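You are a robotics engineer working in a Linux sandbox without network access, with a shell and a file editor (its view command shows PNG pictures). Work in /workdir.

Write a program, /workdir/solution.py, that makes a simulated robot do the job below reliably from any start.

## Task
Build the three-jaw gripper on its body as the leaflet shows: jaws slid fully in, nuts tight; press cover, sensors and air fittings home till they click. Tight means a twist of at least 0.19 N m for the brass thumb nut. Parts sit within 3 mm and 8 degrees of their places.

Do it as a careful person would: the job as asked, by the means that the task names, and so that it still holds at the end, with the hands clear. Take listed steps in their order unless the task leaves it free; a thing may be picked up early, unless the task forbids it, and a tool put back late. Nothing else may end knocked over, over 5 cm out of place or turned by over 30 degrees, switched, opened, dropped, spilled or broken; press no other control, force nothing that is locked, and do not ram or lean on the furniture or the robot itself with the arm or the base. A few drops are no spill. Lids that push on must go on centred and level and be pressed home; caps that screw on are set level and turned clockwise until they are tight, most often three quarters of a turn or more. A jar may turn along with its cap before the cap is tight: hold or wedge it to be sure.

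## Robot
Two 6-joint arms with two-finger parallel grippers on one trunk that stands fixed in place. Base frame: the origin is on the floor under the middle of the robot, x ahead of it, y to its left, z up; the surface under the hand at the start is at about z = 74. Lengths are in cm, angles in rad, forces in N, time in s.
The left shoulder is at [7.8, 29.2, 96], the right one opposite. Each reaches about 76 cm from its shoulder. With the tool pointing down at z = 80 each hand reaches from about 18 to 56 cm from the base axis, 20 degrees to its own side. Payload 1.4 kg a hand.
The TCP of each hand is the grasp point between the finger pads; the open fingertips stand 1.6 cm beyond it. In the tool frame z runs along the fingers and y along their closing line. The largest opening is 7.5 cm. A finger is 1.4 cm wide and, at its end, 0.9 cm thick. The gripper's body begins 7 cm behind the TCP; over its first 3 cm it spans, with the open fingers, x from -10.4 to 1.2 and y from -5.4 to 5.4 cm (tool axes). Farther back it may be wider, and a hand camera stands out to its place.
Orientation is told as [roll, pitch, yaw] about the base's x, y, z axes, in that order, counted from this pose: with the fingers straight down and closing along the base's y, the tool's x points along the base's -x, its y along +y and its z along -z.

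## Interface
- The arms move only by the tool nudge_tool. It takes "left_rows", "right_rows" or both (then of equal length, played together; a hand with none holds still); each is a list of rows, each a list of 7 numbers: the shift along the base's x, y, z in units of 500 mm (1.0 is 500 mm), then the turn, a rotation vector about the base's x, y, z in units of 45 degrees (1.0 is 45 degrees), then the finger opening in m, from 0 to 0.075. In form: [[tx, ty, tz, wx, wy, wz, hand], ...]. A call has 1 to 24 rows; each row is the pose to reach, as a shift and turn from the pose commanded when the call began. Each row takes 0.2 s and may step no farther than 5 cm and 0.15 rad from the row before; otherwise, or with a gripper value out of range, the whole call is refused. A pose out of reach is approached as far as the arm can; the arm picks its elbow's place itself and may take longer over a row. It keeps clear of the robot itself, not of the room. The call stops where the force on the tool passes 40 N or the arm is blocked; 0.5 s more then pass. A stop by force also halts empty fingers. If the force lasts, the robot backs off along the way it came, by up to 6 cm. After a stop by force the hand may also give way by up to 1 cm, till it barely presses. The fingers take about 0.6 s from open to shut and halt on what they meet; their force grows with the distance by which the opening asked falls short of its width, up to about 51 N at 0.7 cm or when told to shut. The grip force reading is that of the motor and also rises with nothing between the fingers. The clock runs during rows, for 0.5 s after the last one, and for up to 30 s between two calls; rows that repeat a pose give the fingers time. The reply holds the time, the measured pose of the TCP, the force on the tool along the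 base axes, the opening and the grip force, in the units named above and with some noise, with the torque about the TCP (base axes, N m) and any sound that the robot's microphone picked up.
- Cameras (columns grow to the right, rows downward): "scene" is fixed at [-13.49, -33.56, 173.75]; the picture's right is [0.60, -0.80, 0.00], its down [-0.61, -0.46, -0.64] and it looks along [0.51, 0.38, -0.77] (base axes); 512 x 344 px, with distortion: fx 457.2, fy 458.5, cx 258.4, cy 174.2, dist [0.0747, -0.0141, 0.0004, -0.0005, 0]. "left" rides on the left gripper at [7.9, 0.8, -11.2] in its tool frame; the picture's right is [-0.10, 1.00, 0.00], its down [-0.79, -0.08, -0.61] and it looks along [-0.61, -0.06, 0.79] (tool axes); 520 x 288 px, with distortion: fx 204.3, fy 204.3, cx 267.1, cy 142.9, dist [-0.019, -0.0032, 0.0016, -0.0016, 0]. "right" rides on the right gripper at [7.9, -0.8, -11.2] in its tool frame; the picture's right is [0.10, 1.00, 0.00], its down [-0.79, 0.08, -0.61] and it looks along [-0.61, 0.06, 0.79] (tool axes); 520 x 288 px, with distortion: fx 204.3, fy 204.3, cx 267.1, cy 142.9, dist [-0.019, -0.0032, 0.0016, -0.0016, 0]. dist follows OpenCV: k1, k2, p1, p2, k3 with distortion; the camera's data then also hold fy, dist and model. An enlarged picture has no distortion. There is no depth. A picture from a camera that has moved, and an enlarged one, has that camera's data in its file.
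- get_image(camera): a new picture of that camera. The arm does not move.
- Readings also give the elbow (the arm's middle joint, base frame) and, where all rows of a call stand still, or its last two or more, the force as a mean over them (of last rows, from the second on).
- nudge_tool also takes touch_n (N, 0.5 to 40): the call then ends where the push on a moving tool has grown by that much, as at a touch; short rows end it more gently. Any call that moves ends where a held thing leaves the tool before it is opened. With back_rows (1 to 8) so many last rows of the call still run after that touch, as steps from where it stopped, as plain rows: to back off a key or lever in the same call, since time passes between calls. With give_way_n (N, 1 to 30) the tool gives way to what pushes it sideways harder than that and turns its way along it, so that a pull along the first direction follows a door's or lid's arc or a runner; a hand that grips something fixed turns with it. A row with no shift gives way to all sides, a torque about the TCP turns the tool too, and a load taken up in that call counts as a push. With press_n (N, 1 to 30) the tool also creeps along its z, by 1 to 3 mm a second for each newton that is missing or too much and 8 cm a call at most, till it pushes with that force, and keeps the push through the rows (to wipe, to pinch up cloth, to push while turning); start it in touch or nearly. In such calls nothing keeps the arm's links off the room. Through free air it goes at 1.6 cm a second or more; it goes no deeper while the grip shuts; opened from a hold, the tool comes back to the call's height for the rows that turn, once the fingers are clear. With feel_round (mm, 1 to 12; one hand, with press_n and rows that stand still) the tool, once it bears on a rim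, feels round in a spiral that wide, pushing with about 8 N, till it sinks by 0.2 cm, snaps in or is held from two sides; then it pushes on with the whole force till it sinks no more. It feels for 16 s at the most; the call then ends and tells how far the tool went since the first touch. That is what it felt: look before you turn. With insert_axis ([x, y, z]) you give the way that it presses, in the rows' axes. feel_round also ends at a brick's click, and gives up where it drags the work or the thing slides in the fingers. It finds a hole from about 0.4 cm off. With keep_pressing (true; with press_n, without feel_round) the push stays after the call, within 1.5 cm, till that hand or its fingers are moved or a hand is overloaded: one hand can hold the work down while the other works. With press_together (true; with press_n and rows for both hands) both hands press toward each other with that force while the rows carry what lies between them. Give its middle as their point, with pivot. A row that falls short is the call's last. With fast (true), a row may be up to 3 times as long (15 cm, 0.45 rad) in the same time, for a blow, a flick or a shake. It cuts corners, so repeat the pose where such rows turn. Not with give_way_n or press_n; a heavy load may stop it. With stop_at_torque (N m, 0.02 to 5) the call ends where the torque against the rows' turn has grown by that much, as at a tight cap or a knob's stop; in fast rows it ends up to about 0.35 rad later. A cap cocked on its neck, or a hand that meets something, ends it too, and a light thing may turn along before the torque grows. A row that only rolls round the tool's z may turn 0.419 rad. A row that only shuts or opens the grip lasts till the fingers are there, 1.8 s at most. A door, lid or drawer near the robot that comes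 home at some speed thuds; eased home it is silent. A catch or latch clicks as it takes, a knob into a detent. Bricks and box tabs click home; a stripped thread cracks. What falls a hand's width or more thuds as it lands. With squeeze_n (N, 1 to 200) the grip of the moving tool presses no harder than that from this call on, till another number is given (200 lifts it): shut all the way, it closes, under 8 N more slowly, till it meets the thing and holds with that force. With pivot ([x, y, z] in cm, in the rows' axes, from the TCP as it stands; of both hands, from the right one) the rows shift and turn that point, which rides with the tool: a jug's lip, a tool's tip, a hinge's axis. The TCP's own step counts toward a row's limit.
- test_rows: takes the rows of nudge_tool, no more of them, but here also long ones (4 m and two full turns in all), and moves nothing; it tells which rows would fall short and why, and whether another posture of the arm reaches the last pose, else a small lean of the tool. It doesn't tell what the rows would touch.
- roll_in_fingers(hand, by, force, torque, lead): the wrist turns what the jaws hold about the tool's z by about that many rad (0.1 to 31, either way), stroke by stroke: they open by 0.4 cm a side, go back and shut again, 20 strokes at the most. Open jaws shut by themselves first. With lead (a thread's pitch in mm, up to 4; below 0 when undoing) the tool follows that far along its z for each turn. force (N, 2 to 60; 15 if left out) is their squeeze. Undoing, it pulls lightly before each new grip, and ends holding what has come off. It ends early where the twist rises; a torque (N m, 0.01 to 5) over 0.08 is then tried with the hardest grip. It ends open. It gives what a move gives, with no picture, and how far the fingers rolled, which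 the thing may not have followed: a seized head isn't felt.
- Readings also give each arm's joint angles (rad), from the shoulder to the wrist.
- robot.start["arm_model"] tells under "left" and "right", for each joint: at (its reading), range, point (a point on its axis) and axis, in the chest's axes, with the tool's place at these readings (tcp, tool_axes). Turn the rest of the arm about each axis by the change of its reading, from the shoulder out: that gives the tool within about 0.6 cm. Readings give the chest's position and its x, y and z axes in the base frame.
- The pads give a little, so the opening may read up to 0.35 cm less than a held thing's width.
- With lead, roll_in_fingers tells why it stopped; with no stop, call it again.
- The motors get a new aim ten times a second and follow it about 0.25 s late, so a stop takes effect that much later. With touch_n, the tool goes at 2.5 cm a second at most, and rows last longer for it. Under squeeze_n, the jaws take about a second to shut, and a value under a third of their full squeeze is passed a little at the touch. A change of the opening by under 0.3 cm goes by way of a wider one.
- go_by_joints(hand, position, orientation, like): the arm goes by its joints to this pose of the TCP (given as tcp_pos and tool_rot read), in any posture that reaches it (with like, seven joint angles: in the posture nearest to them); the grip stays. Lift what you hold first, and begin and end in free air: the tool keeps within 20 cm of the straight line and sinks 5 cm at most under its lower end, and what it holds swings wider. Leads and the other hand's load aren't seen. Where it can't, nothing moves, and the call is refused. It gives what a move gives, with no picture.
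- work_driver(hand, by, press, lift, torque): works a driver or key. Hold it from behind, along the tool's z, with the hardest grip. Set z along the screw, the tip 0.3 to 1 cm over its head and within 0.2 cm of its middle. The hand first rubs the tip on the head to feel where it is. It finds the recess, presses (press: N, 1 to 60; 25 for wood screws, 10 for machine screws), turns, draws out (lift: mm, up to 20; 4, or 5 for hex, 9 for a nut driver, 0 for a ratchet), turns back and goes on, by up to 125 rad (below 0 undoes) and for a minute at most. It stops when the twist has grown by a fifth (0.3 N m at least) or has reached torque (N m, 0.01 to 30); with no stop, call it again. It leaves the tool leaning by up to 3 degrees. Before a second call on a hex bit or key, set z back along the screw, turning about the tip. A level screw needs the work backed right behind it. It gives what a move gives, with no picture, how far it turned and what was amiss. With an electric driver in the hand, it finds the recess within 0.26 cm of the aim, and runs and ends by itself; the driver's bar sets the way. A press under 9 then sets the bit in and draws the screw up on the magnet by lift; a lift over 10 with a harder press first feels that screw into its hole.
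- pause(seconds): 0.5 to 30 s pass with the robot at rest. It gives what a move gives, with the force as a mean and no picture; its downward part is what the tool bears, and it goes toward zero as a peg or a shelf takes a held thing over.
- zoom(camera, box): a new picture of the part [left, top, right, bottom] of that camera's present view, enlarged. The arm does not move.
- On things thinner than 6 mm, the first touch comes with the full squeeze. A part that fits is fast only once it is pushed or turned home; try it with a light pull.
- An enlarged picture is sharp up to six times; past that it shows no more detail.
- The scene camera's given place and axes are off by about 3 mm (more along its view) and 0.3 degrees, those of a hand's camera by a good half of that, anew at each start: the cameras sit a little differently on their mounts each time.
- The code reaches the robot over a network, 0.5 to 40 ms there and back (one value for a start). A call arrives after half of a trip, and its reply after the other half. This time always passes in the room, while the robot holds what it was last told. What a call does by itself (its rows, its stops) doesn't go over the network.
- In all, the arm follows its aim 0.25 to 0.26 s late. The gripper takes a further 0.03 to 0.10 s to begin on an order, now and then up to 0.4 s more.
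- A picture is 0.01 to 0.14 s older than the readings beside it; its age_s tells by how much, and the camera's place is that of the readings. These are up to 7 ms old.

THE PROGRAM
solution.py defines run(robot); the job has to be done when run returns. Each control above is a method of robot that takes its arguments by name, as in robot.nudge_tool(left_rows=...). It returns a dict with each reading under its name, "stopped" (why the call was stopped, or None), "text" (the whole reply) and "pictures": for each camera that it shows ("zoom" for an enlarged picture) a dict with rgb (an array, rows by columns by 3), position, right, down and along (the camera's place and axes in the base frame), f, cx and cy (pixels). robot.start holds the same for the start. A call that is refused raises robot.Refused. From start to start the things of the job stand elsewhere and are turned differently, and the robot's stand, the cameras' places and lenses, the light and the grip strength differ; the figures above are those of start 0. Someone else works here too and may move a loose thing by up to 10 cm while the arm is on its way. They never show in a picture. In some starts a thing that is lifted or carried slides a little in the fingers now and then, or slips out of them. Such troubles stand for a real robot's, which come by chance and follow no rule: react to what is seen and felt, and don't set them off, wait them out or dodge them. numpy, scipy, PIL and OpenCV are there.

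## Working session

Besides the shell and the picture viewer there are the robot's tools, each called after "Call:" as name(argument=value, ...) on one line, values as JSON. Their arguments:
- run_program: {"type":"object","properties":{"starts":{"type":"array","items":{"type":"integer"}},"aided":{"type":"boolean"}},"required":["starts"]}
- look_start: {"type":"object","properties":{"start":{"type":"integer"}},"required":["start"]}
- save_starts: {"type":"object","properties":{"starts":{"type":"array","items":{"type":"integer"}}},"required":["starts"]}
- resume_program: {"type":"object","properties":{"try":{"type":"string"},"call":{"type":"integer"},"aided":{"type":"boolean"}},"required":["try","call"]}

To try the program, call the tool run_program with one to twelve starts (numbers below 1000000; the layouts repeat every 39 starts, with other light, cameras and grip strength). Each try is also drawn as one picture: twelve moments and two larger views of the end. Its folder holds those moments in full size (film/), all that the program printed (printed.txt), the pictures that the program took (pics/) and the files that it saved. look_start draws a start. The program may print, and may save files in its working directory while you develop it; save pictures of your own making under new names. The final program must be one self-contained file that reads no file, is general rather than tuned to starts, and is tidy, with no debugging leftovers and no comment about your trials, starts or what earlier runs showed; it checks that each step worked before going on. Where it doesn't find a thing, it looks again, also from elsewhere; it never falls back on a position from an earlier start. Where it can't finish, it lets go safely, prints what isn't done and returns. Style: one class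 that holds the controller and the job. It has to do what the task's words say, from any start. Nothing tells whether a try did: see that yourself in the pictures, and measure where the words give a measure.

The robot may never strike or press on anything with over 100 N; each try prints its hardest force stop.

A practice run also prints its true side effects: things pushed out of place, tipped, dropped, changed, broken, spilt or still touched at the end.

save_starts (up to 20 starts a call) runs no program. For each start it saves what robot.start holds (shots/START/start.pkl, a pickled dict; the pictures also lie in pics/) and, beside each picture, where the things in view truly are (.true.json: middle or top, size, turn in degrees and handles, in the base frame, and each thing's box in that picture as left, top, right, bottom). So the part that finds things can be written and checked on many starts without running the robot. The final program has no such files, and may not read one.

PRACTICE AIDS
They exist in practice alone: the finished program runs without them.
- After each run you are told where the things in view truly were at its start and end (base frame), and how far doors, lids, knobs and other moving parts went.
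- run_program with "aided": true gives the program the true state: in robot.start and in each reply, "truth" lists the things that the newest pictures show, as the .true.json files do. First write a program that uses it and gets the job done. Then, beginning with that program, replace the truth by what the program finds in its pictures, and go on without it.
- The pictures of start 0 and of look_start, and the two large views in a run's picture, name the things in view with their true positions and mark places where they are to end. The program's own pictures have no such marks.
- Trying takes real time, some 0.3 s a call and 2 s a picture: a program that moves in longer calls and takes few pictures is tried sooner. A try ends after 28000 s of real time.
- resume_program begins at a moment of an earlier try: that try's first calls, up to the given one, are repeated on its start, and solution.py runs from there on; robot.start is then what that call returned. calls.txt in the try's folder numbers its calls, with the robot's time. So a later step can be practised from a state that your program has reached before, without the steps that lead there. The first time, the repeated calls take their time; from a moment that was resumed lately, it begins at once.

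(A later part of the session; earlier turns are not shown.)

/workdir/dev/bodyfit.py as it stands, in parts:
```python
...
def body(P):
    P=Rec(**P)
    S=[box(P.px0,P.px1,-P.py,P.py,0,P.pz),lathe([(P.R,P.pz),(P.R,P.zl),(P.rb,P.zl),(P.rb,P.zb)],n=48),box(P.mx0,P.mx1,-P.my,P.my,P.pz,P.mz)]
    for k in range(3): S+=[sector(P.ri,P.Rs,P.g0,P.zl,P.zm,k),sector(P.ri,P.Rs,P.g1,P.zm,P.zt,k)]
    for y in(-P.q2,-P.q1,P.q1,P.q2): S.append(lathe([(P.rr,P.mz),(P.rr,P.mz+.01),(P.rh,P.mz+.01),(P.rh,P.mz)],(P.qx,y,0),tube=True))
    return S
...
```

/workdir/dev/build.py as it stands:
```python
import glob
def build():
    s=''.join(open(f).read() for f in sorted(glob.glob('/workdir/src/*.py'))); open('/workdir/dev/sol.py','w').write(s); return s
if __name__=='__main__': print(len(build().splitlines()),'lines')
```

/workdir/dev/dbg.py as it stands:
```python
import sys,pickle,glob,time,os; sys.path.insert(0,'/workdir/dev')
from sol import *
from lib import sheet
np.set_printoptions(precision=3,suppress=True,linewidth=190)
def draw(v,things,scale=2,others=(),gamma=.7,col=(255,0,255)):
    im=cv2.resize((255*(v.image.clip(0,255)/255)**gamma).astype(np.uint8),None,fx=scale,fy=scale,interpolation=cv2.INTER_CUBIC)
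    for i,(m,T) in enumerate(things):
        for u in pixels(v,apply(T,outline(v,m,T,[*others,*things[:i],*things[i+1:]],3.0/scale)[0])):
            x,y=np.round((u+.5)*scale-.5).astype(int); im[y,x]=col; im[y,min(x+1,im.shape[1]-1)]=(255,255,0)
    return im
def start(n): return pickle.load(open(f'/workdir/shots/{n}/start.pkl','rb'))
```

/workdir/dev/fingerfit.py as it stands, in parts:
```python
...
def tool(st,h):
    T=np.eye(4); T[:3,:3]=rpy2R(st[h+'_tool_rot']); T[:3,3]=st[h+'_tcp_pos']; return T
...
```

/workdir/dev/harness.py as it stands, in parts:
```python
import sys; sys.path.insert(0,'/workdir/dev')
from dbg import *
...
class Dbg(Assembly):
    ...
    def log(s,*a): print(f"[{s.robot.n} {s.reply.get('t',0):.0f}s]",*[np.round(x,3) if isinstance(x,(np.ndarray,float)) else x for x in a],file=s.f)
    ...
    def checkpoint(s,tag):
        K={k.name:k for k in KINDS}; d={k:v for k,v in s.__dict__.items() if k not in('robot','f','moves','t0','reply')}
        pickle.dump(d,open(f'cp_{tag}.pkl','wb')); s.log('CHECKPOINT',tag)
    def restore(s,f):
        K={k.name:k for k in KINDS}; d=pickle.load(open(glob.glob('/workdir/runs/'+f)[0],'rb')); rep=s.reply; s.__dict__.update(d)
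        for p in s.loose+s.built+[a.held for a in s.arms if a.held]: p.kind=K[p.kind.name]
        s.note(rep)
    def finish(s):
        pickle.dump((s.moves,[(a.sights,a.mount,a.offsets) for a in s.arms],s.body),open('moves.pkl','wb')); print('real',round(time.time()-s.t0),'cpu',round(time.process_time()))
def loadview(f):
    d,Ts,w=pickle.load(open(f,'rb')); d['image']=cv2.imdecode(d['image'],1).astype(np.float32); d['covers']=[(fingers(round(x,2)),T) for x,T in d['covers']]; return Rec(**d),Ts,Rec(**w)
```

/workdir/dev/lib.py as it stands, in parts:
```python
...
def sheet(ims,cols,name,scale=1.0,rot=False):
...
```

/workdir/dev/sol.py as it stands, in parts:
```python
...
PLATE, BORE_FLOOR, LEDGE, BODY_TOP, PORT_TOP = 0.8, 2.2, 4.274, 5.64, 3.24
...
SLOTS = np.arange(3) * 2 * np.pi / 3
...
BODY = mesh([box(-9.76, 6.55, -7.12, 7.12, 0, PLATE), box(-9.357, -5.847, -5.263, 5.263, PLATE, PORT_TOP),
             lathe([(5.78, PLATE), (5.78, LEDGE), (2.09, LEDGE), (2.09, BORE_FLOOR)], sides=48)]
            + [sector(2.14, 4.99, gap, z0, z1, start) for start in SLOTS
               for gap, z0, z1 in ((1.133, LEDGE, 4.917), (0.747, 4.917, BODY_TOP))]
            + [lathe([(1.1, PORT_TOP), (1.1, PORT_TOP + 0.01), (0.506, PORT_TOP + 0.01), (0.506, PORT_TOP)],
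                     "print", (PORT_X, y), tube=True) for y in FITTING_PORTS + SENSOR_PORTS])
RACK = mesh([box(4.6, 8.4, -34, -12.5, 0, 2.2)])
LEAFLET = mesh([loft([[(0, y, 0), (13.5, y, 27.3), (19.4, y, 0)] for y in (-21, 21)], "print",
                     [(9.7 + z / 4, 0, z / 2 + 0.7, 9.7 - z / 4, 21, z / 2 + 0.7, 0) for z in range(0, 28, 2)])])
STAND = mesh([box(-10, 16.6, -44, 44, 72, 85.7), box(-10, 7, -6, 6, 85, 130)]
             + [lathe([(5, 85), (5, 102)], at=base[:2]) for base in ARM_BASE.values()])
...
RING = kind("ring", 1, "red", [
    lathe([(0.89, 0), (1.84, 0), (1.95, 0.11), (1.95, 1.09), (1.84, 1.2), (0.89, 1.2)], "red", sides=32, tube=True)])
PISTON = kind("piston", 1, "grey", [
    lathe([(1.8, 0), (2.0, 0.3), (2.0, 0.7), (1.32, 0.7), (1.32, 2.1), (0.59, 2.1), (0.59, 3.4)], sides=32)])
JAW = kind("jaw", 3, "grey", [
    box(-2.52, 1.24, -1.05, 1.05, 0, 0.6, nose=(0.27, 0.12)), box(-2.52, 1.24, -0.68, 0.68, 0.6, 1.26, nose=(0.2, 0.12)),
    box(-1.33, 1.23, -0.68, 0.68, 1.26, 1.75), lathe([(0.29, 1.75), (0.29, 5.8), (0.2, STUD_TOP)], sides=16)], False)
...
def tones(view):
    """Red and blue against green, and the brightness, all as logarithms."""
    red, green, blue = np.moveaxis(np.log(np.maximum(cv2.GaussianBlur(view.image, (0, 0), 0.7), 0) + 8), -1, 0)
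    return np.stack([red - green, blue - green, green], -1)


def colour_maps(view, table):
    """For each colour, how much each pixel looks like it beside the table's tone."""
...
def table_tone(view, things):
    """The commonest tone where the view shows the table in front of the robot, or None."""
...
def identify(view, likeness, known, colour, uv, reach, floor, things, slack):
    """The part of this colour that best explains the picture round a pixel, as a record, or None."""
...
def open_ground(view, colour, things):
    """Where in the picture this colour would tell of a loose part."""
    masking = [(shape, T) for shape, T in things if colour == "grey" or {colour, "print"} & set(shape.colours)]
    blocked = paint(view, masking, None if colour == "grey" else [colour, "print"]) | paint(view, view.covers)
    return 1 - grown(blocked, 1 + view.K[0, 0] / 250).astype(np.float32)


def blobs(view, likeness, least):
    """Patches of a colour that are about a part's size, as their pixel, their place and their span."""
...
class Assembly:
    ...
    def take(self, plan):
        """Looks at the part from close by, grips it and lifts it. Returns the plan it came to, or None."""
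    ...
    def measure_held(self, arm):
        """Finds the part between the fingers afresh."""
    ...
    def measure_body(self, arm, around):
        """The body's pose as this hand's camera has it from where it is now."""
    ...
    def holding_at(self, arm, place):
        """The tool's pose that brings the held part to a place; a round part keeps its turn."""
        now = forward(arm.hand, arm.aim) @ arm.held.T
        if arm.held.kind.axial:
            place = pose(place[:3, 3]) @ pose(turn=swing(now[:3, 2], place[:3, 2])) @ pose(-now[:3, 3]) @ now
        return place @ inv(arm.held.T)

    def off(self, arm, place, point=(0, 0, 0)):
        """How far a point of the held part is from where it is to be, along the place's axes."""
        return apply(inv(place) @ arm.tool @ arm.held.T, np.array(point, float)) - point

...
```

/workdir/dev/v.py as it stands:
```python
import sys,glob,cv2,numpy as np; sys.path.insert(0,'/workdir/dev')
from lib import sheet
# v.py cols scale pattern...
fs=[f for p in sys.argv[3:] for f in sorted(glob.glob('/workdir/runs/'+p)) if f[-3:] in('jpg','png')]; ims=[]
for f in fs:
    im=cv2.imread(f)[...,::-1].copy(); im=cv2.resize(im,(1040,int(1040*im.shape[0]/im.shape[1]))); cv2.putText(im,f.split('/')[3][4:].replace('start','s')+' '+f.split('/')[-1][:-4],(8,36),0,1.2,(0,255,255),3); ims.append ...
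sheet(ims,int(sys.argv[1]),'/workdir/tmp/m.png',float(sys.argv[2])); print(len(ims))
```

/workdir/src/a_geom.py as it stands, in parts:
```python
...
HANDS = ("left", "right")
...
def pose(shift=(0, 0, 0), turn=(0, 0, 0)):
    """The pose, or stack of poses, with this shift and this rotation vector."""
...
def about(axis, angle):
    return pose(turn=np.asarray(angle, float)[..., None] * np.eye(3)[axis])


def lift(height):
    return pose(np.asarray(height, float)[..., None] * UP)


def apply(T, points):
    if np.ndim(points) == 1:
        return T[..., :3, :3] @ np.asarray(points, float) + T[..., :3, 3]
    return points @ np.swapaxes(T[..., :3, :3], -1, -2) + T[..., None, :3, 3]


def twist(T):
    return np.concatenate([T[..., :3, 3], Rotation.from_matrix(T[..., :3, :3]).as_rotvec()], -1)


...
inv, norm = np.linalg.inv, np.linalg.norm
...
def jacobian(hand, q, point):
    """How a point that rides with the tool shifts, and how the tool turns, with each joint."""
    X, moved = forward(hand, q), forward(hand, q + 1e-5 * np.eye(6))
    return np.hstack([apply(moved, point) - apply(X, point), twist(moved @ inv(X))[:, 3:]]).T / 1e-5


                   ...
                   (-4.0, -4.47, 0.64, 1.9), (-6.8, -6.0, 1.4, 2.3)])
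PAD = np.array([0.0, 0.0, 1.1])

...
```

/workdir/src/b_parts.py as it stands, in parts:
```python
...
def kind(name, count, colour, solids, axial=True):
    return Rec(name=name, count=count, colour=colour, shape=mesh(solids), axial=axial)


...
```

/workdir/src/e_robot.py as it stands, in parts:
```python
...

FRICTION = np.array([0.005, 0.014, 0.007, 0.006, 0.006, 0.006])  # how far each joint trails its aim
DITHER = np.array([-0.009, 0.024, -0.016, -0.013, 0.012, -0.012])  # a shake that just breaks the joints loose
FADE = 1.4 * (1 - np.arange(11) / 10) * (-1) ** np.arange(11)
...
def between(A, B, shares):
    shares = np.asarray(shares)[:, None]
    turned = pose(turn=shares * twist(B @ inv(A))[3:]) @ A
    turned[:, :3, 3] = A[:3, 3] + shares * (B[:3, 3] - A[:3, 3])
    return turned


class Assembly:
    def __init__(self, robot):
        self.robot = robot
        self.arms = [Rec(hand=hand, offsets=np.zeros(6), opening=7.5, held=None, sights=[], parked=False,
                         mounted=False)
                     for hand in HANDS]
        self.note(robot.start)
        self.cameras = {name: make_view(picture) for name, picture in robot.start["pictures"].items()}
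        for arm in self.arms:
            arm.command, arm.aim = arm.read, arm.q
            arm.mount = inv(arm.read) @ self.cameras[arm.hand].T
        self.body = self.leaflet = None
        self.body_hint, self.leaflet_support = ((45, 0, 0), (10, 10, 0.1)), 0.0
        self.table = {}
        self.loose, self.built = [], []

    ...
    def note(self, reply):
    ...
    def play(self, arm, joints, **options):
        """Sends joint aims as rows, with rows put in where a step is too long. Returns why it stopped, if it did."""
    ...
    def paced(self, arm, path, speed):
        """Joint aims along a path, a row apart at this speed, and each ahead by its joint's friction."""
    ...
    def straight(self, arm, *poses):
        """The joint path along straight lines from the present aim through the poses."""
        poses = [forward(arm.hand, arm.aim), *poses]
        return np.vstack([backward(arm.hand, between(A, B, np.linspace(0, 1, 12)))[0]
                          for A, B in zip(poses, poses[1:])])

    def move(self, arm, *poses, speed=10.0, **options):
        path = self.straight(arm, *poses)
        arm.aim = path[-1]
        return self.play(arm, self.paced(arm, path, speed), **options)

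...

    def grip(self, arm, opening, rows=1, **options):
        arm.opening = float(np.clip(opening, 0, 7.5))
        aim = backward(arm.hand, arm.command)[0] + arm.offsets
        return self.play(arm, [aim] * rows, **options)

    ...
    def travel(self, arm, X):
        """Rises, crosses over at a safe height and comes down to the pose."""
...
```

```bash
cd /workdir && python3 - <<'E'
import re
p='src/e_robot.py'; s=open(p).read()
s=s.replace('''FRICTION = np.array(''','''STIFFNESS = np.array([80.0, 80.0, 80.0, 10.0, 10.0, 10.0])  # of the joints, in N m per rad
FRICTION = np.array(''')
s=s.replace('''Rec(hand=hand, offsets=np.zeros(6), opening=7.5, held=None, sights=[], parked=False,
                         mounted=False)
                     for hand in HANDS]''','''Rec(hand=hand, offsets=np.zeros(6), load=np.zeros(6), opening=7.5, held=None, sights=[],
                         parked=False, mounted=False) for hand in HANDS]''')
s=s.replace('''                arm.command, arm.aim = arm.read, arm.q
                return''','''                arm.command, arm.aim, arm.load = arm.read, arm.q, np.zeros(6)
                return''')
a=s.index('    def move(self'); b=s.index('    def grip(self')
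s=s[:a]+'''    def move(self, arm, *poses, speed=10.0, force=(0, 0, 0), torque=(0, 0, 0), shake=0.0, **options):
        """Follows straight lines through the poses. The joints are aimed beyond them by as much as it takes for
        the held part, or the fingertips, to press with this force; a shake at the end breaks their friction."""
        path = self.straight(arm, *poses)
        rows, arm.aim = self.paced(arm, path, speed), path[-1]
        point = arm.held.T[:3, 3] if arm.held else TIP
        load = jacobian(arm.hand, arm.aim, point).T @ np.r_[np.array(force) / 100, torque] / STIFFNESS
        ramp = int(np.abs((load - arm.load) * STIFFNESS).max() / 1.5) + 1
        rows = np.vstack([rows, *[rows[-1]] * (ramp - len(rows))])
        rows += arm.load + np.minimum(np.arange(1, len(rows) + 1) / ramp, 1)[:, None] * (load - arm.load)
        if shake:
            rows = np.vstack([rows[:-1], arm.aim + load + shake * FADE[:, None] * DITHER])
        arm.load = load
        return self.play(arm, rows, **options)

    def settle(self, arm, X, speed=8.0):
        """Comes to rest at a pose in free air. What is left of the miss goes into the later aims."""
        if not self.move(arm, X, speed=speed, shake=1.0):
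            arm.command = between(arm.command, arm.read, [0.5])[0]

'''+s[b:]
open(p,'w').write(s)
p='src/a_geom.py'; s=open(p).read()
s=s.replace("PAD = np.array([0.0, 0.0, 1.1])","PAD, TIP = np.array([0.0, 0.0, 1.1]), np.array([0.0, 0.0, 1.6])")
open(p,'w').write(s)
p='dev/harness.py'; s=open(p).read()
s=s.replace("        s.note(rep)\n","        for a in s.arms: a.__dict__.setdefault('load',np.zeros(6))\n        s.note(rep)\n")
open(p,'w').write(s)
E
python3 dev/build.py; cat > solution.py <<'E'
import sys; sys.path.insert(0,'/workdir/dev')
from harness import *
def jaw(s,slots):
    goals=[Rec(a=a,way=[s.body@about(2,a)@pose((r,0,LEDGE+h)) for r,h in ((3.9,0),(6,0),(7.9,0),(7.9,3))]) for a in slots]
    for _ in range(3):
        plan=s.plan([p for p in s.loose if p.kind is JAW],goals); s.log('plan',plan and (plan.cost,plan.arm.hand,plan.goal.a)); plan=s.take(plan)
        if plan: break
    arm=plan.arm; a=plan.goal.a
    s.travel(arm,plan.goal.way[3]@inv(plan.goal.way[0])@plan.put)
    mouth=apply(about(2,a),np.array([4.5,0,5]))
    for h in (1.0,.5):
        s.measure_held(arm); B=s.measure_body(arm,mouth); at=lambda r,h=0,y=0:B@about(2,a)@pose((r,y,LEDGE+h))
        s.settle(arm,s.holding_at(arm,at(7.85,h)))
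    nose=(-2.52,0,0)
    def rep(t): s.log(t,'nose',s.off(arm,at(0),nose),'rot',twist(inv(at(0))@arm.tool@arm.held.T)[3:],'F',at(0)[:3,:3].T@arm.force)
    rep('above'); s.measure_held(arm); B=s.measure_body(arm,mouth); rep('above')
    sh=np.zeros(3)
    for k in range(4):
        s.move(arm,s.holding_at(arm,at(7.85-sh[0],.7,-sh[1])),s.holding_at(arm,at(7.85-sh[0],-.3,-sh[1])),speed=1.5); rep('land')
        o=s.off(arm,at(7.85),nose); sh+=.7*o
        if abs(o[1])<.08 and abs(o[0])<.2: break
    s.measure_held(arm); z=o[2]
    for r,f in ((7.3,1),(6.8,2),(6.2,2),(5.2,3),(3.9,3),(3.9,8)):
        s.move(arm,s.holding_at(arm,at(r,0,-sh[1])),speed=1.5,force=at(0)[:3,:3]@(-f,0,-1.5)); rep(f'in {r} {f}')
    s.move(arm,s.holding_at(arm,at(3.9,0)),force=at(0)[:3,:3]@(-8,0,0),shake=1); rep('shaken')
    s.measure_held(arm); B=s.measure_body(arm,mouth); rep('seen')
    s.move(arm,arm.tool); s.grip(arm,1.6); arm.held=None; s.move(arm,lift(6)@arm.tool)
    s.built.append(Rec(kind=JAW,T=s.body@about(2,a)@pose((3.9,0,LEDGE)))); s.measure_body(arm,mouth)
    return a
def run(robot):
    s=Dbg(robot); s.restore('015_start12/cp_b.pkl')
    s.built=[Rec(kind=RING,T=s.body@lift(2.2)),Rec(kind=PISTON,T=s.body@lift(3.4))]
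    try:
        slots=list(SLOTS)
        slots.remove(jaw(s,slots)); s.checkpoint('c')
    except Exception: traceback.print_exc(file=sys.stdout)
    s.finish()
E
```

```text
1099 lines
```

Call:
resume_program(try="015_start12", call=151)

```text
start 12: the program ran to its end; ended at 267 s after 49 calls; force stops 0; side effects: none; picture: runs/019_start12/film.png
truly, at the start (base frame, cm): red buffer ring middle [35.5, 21.6, 74.6], turned 115.0 degrees; steel piston middle [38.9, 12.9, 75.7], turned 12.0 degrees; dark steel jaw middle [26.2, 7.2, 76.9], turned -152.0 degrees; blue stepped block middle [48.8, 32.1, 75.1], turned 33.0 degrees; green grip sleeve middle [42.3, -34.7, 75.1], turned 52.0 degrees; dark steel jaw middle [35.0, 47.5, 76.9], turned -175.0 degrees; blue stepped block middle [53.6, 12.6, 75.1], turned -51.0 degrees; green grip sleeve middle [63.9, -35.9, 75.1], turned 7.0 degrees; dark steel jaw middle [55.4, -0.7, 76.9], turned 147.0 degrees; blue stepped block middle [33.1, 34.1, 75.1], turned -12.0 degrees; green grip sleeve middle [54.5, -11.6, 75.1], turned -166.0 degrees; black round cover middle [23.5, -5.1, 74.7], turned 3.0 degrees; brass thumb nut middle [29.7, -36.6, 74.7], turned 12.0 degrees; brass thumb nut middle [38.0, -14.5, 74.7], turned 146.0 degrees; brass thumb nut middle [23.5, -24.8, 74.7], turned -152.0 degrees; orange sensor middle [42.4, -15.0, 76.7], turned -63.0 degrees
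truly, at the end (base frame, cm): steel piston middle [44.0, 0.0, 79.1], turned 81.0 degrees; dark steel jaw middle [26.2, 7.2, 76.9], turned -152.0 degrees; blue stepped block middle [48.8, 32.1, 75.1], turned 33.0 degrees; green grip sleeve middle [42.3, -34.7, 75.1], turned 52.0 degrees; dark steel jaw middle [42.2, 3.2, 81.1], turned 119.0 degrees; blue stepped block middle [53.6, 12.6, 75.1], turned -51.0 degrees; green grip sleeve middle [63.9, -35.9, 75.1], turned 7.0 degrees; dark steel jaw middle [55.4, -0.7, 76.9], turned 147.0 degrees; blue stepped block middle [33.1, 34.1, 75.1], turned -12.0 degrees; green grip sleeve middle [54.5, -11.6, 75.1], turned -166.0 degrees; black round cover middle [23.5, -5.1, 74.7], turned 3.0 degrees; brass thumb nut middle [29.7, -36.6, 74.7], turned 12.0 degrees; brass thumb nut middle [38.0, -14.5, 74.7], turned 146.0 degrees; brass thumb nut middle [23.5, -24.8, 74.7], turned -152.0 degrees; orange sensor middle [42.4, -15.0, 76.7], turned -63.0 degrees; orange sensor middle [56.7, -25.8, 76.7], turned 136.0 degrees
real 94 cpu 15
```

```bash
cd /workdir && cut -c1-200 runs/019_start12/log.txt; python3 dev/v.py 3 0.5 '019_start12/v/*held.jpg' '019_start12/v/*body.jpg'
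```

```text
[0 192s] plan (np.float64(0.58192504018331), 'right', np.float64(4.1887902047863905))
[3 202s] v/095_scan 16
[4 202s] v/096_inspect []
[4 202s] plan (np.float64(0.6294519321823605), 'left', np.float64(2.0943951023931953))
[8 212s] v/097_inspect []
[8 212s] v/098_scan 15
[9 212s] v/099_inspect [('jaw', 0, 0.41)]
[11 216s] v/100_scan 15
[12 216s] v/101_inspect [('jaw', 0, 0.65)]
[15 220s] v/102_inspect []
[16 220s] v/103_inspect []
[16 220s] v/104_scan 15
[17 220s] v/105_inspect [('jaw', 0, 0.61)]
[19 227s] take jaw left miss [ 0.302 -0.203  0.069] pitch 11.346 0.633
[20 229s] take jaw left miss [ 0.105 -0.118 -0.01 ] pitch 11.346 0.633
[21 232s] take jaw left miss [-0.    -0.164  0.065] pitch 11.346 0.633
[22 233s] gripped 0.44 0.6 54.7 [-0.032 -0.166  0.067]
[25 238s] v/106_held 0.767 [ 0.086  0.014 -0.118 -0.007  0.006 -0.008] [0.238 0.021 1.019]
[26 238s] v/107_body 0.748 [-0.196  0.051 -0.115  0.003  0.008 -0.006]
[28 242s] v/108_held 0.789 [ 0.011 -0.003 -0.012 -0.    -0.001  0.001] [0.248 0.018 1.008]
[29 242s] v/109_body 0.782 [-0.143  0.111 -0.084  0.003  0.007 -0.004]
[30 246s] above nose [ 7.973 -0.039  0.405] rot [ 0.001 -0.     0.   ] F [-1.297 -0.643 -0.689]
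[31 246s] v/110_held 0.739 [ 0.003  0.004 -0.005  0.001 -0.001  0.   ] [0.251 0.02  1.003]
[32 246s] v/111_body 0.789 [-0.077  0.109 -0.044  0.001  0.006 -0.003]
[32 246s] above nose [7.997 0.011 0.381] rot [ 0.002 -0.004 -0.001] F [-1.296 -0.642 -0.692]
[33 248s] land nose [ 7.755 -0.227 -0.214] rot [-0.003  0.006  0.004] F [-1.216  0.489  2.503]
[34 250s] land nose [ 7.873  0.133 -0.22 ] rot [-0.001  0.002 -0.002] F [-0.16  -1.281  1.906]
[35 252s] land nose [ 7.877 -0.069 -0.226] rot [-0.002  0.004 -0.001] F [0.36  0.616 2.296]
[36 252s] v/112_held 0.736 [ 0.023  0.001 -0.03  -0.001 -0.004 -0.003] [0.269 0.021 0.973]
[37 254s] in 7.3 1 nose [ 7.15   0.139 -0.152] rot [ 0.001  0.009 -0.003] F [5.657 2.392 0.267]
[38 254s] in 6.8 2 nose [ 5.726  0.132 -0.077] rot [-0.002  0.036 -0.012] F [ 6.451  2.968 -0.339]
[39 256s] in 6.2 2 nose [ 5.405  0.163 -0.098] rot [ 0.001  0.03  -0.013] F [6.263 2.041 0.266]
[40 257s] in 5.2 3 nose [ 4.527  0.182 -0.056] rot [ 0.     0.027 -0.007] F [7.816 2.53  0.458]
[41 258s] in 3.9 3 nose [ 3.69   0.197 -0.108] rot [ 0.005  0.014 -0.004] F [ 9.982  2.082 -0.349]
[42 259s] in 3.9 8 nose [ 3.503  0.118 -0.007] rot [ 0.003  0.021 -0.006] F [18.247  6.191 -1.4  ]
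[43 262s] STOP stopped in row 11 (left hand): the arm was blocked; the commanded pose is now the measured one t: 262.5
left_tcp_pos: [41.44, 2.78, 82.17]
left_tool_rot: [0.016, -0.227, -2.114]
left_ft_force: [-0.8, 0.5, -0.1]
left_ft_torque: [0.02, -0.15, -0.01]
left_width: 0.44
left_finger_force: 55.3
left_joint angles: [0.668, 0.766, 0.0, 1.377, 0.951, 1.349, -1.438]
left_elbow: [21.96, 17.35, 114.97]
rig
[43 262s] shaken nose [ 4.304  0.182 -0.131] rot [ 0.008 -0.013 -0.002] F [ 0.833  0.442 -0.105]
[44 262s] v/113_held 0.587 [0.009 0.007 0.001 0.002 0.002 0.009] [0.28  0.028 0.974]
[45 262s] v/114_body 0.733 [-0.13   0.03  -0.047 -0.002  0.006 -0.003]
[45 262s] seen nose [ 4.334  0.11  -0.127] rot [ 0.005 -0.017 -0.011] F [ 0.833  0.442 -0.103]
[49 267s] v/115_body 0.691 [-0.071  0.087  0.031  0.     0.009 -0.003]
[49 267s] CHECKPOINT c
10
```

View /workdir/tmp/m.png

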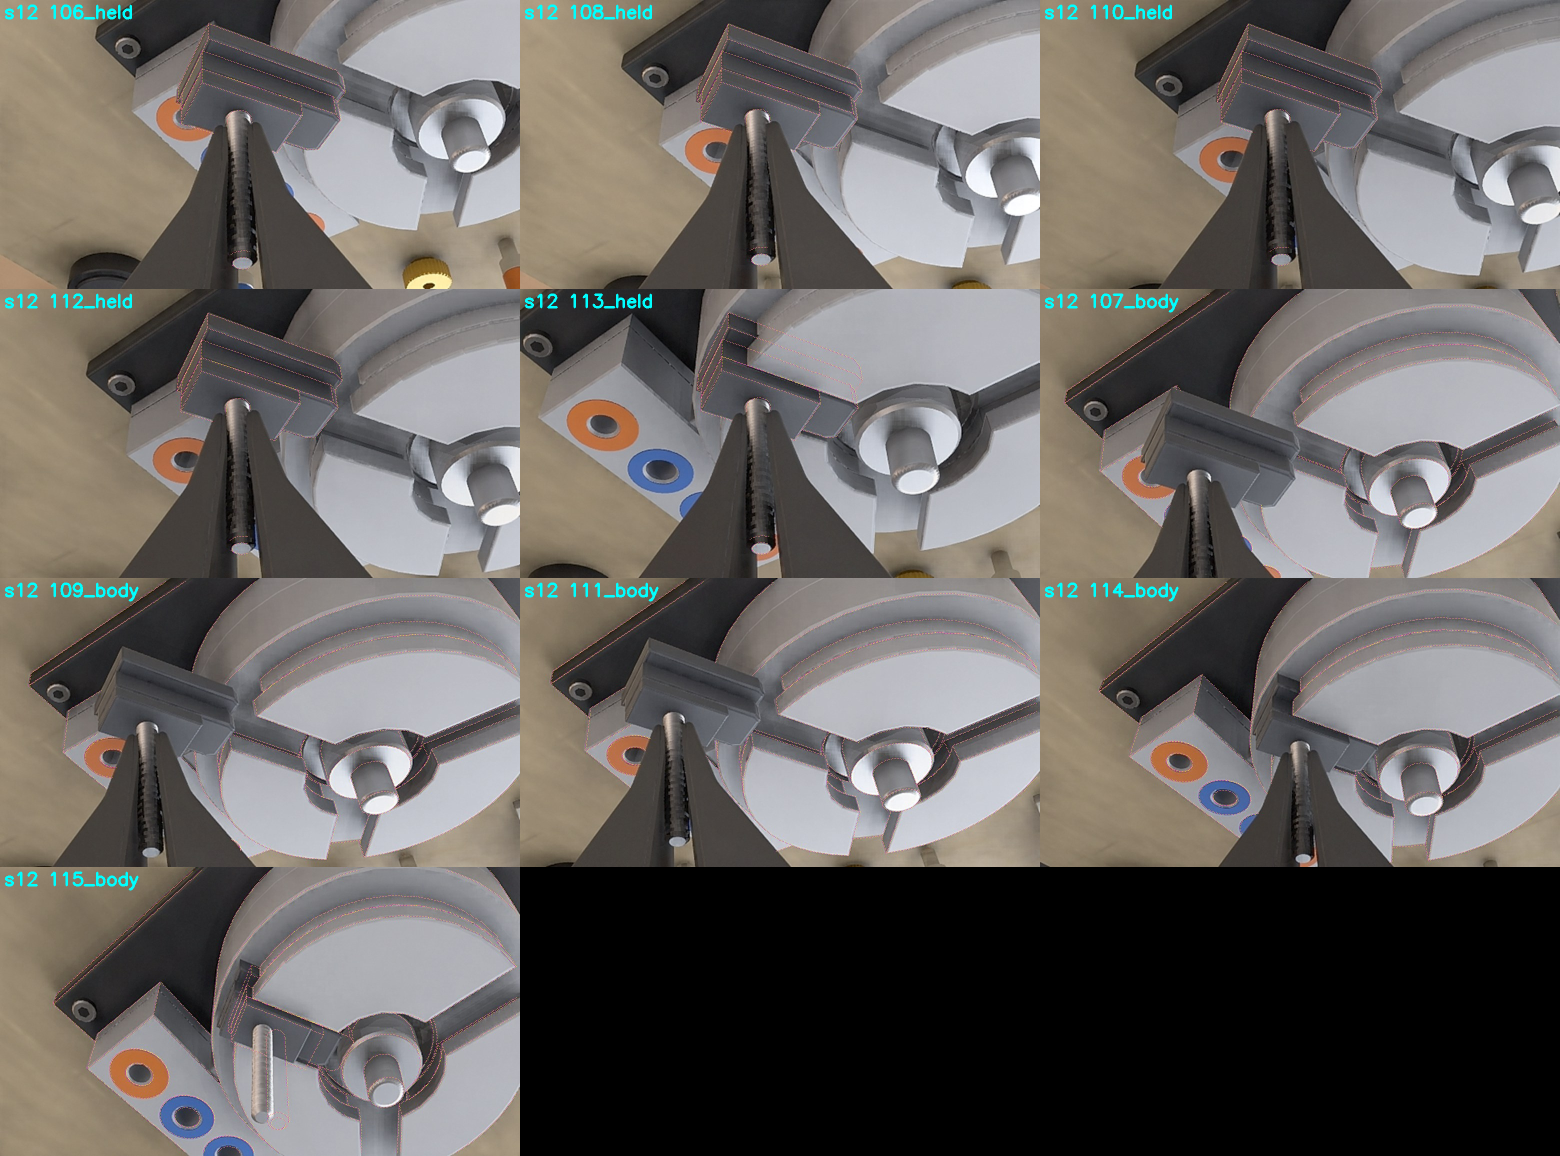

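```bash
cd /workdir && python3 dev/v.py 3 0.5 '019_start12/v/09[5-9]*.jpg' '019_start12/v/10[1-3]*.jpg' '015_start12/v/02[0-2]*.jpg' '015_start12/v/027*.jpg'
```

```text
12
```

View /workdir/tmp/m.png

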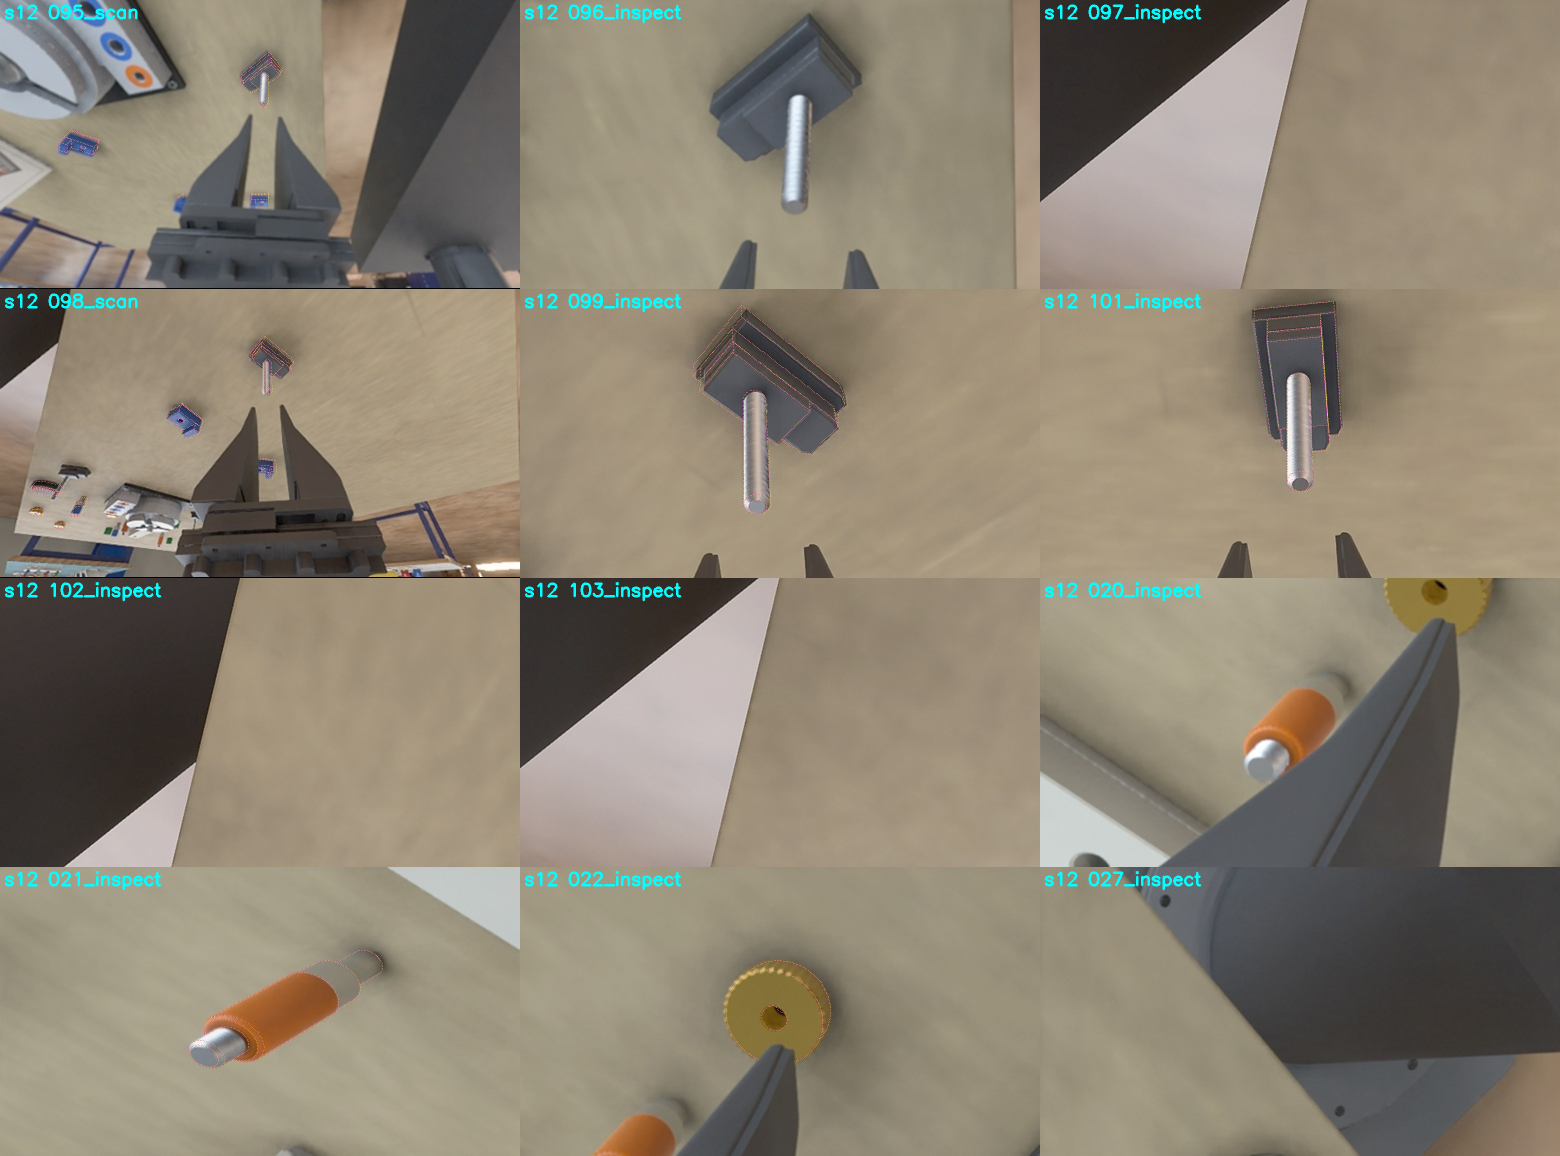

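```bash
cd /workdir/dev; cat > t3.py <<'E'
from harness import *
cp=pickle.load(open('/workdir/runs/015_start12/cp_b.pkl','rb')); ims=[]
for f in sys.argv[1:]:
    v,Ts,w=loadview(glob.glob('/workdir/runs/'+f)[0]); col='grey'
    things=[(BODY,w.body),(RACK,w.body),(LEAFLET,w.leaflet),(STAND,np.eye(4))]
    print(cp['table'],table_tone(v,things))
    lk=colour_maps(v,cp['table'][v.name])[col]; kn=open_ground(v,col,things); t=tones(v)-cp['table'][v.name]
    ims+=[draw(v,[],1),np.dstack([lk*255,kn*100,lk*0]).astype(np.uint8),np.clip(128+400*t*(1,1,.2),0,255).astype(np.uint8)]
    for uv,spot,span in blobs(v,lk*kn,.6):
        p=identify(v,lk,kn,col,uv,.3*span,lambda p:74.,things,.3); print(uv,spot,span,p and (p.kind.name,p.score),t[int(uv[1]),int(uv[0])])
sheet(ims,3,'/workdir/tmp/m.png',1)
E
python3 t3.py '019_start12/v/096*.pkl' '019_start12/v/099*.pkl'
```

```text
{'right': array([ 0.057, -0.206,  5.12 ], dtype=float32), 'left': array([ 0.128, -0.242,  4.876], dtype=float32)} None
{'right': array([ 0.057, -0.206,  5.12 ], dtype=float32), 'left': array([ 0.128, -0.242,  4.876], dtype=float32)} [ 0.127 -0.234  4.821]
[251.06 112.44] [33.737 47.799 75.2  ] 5.442760377453752 ('jaw', 0.6551776215412908) [-0.152  0.322 -0.855]
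```

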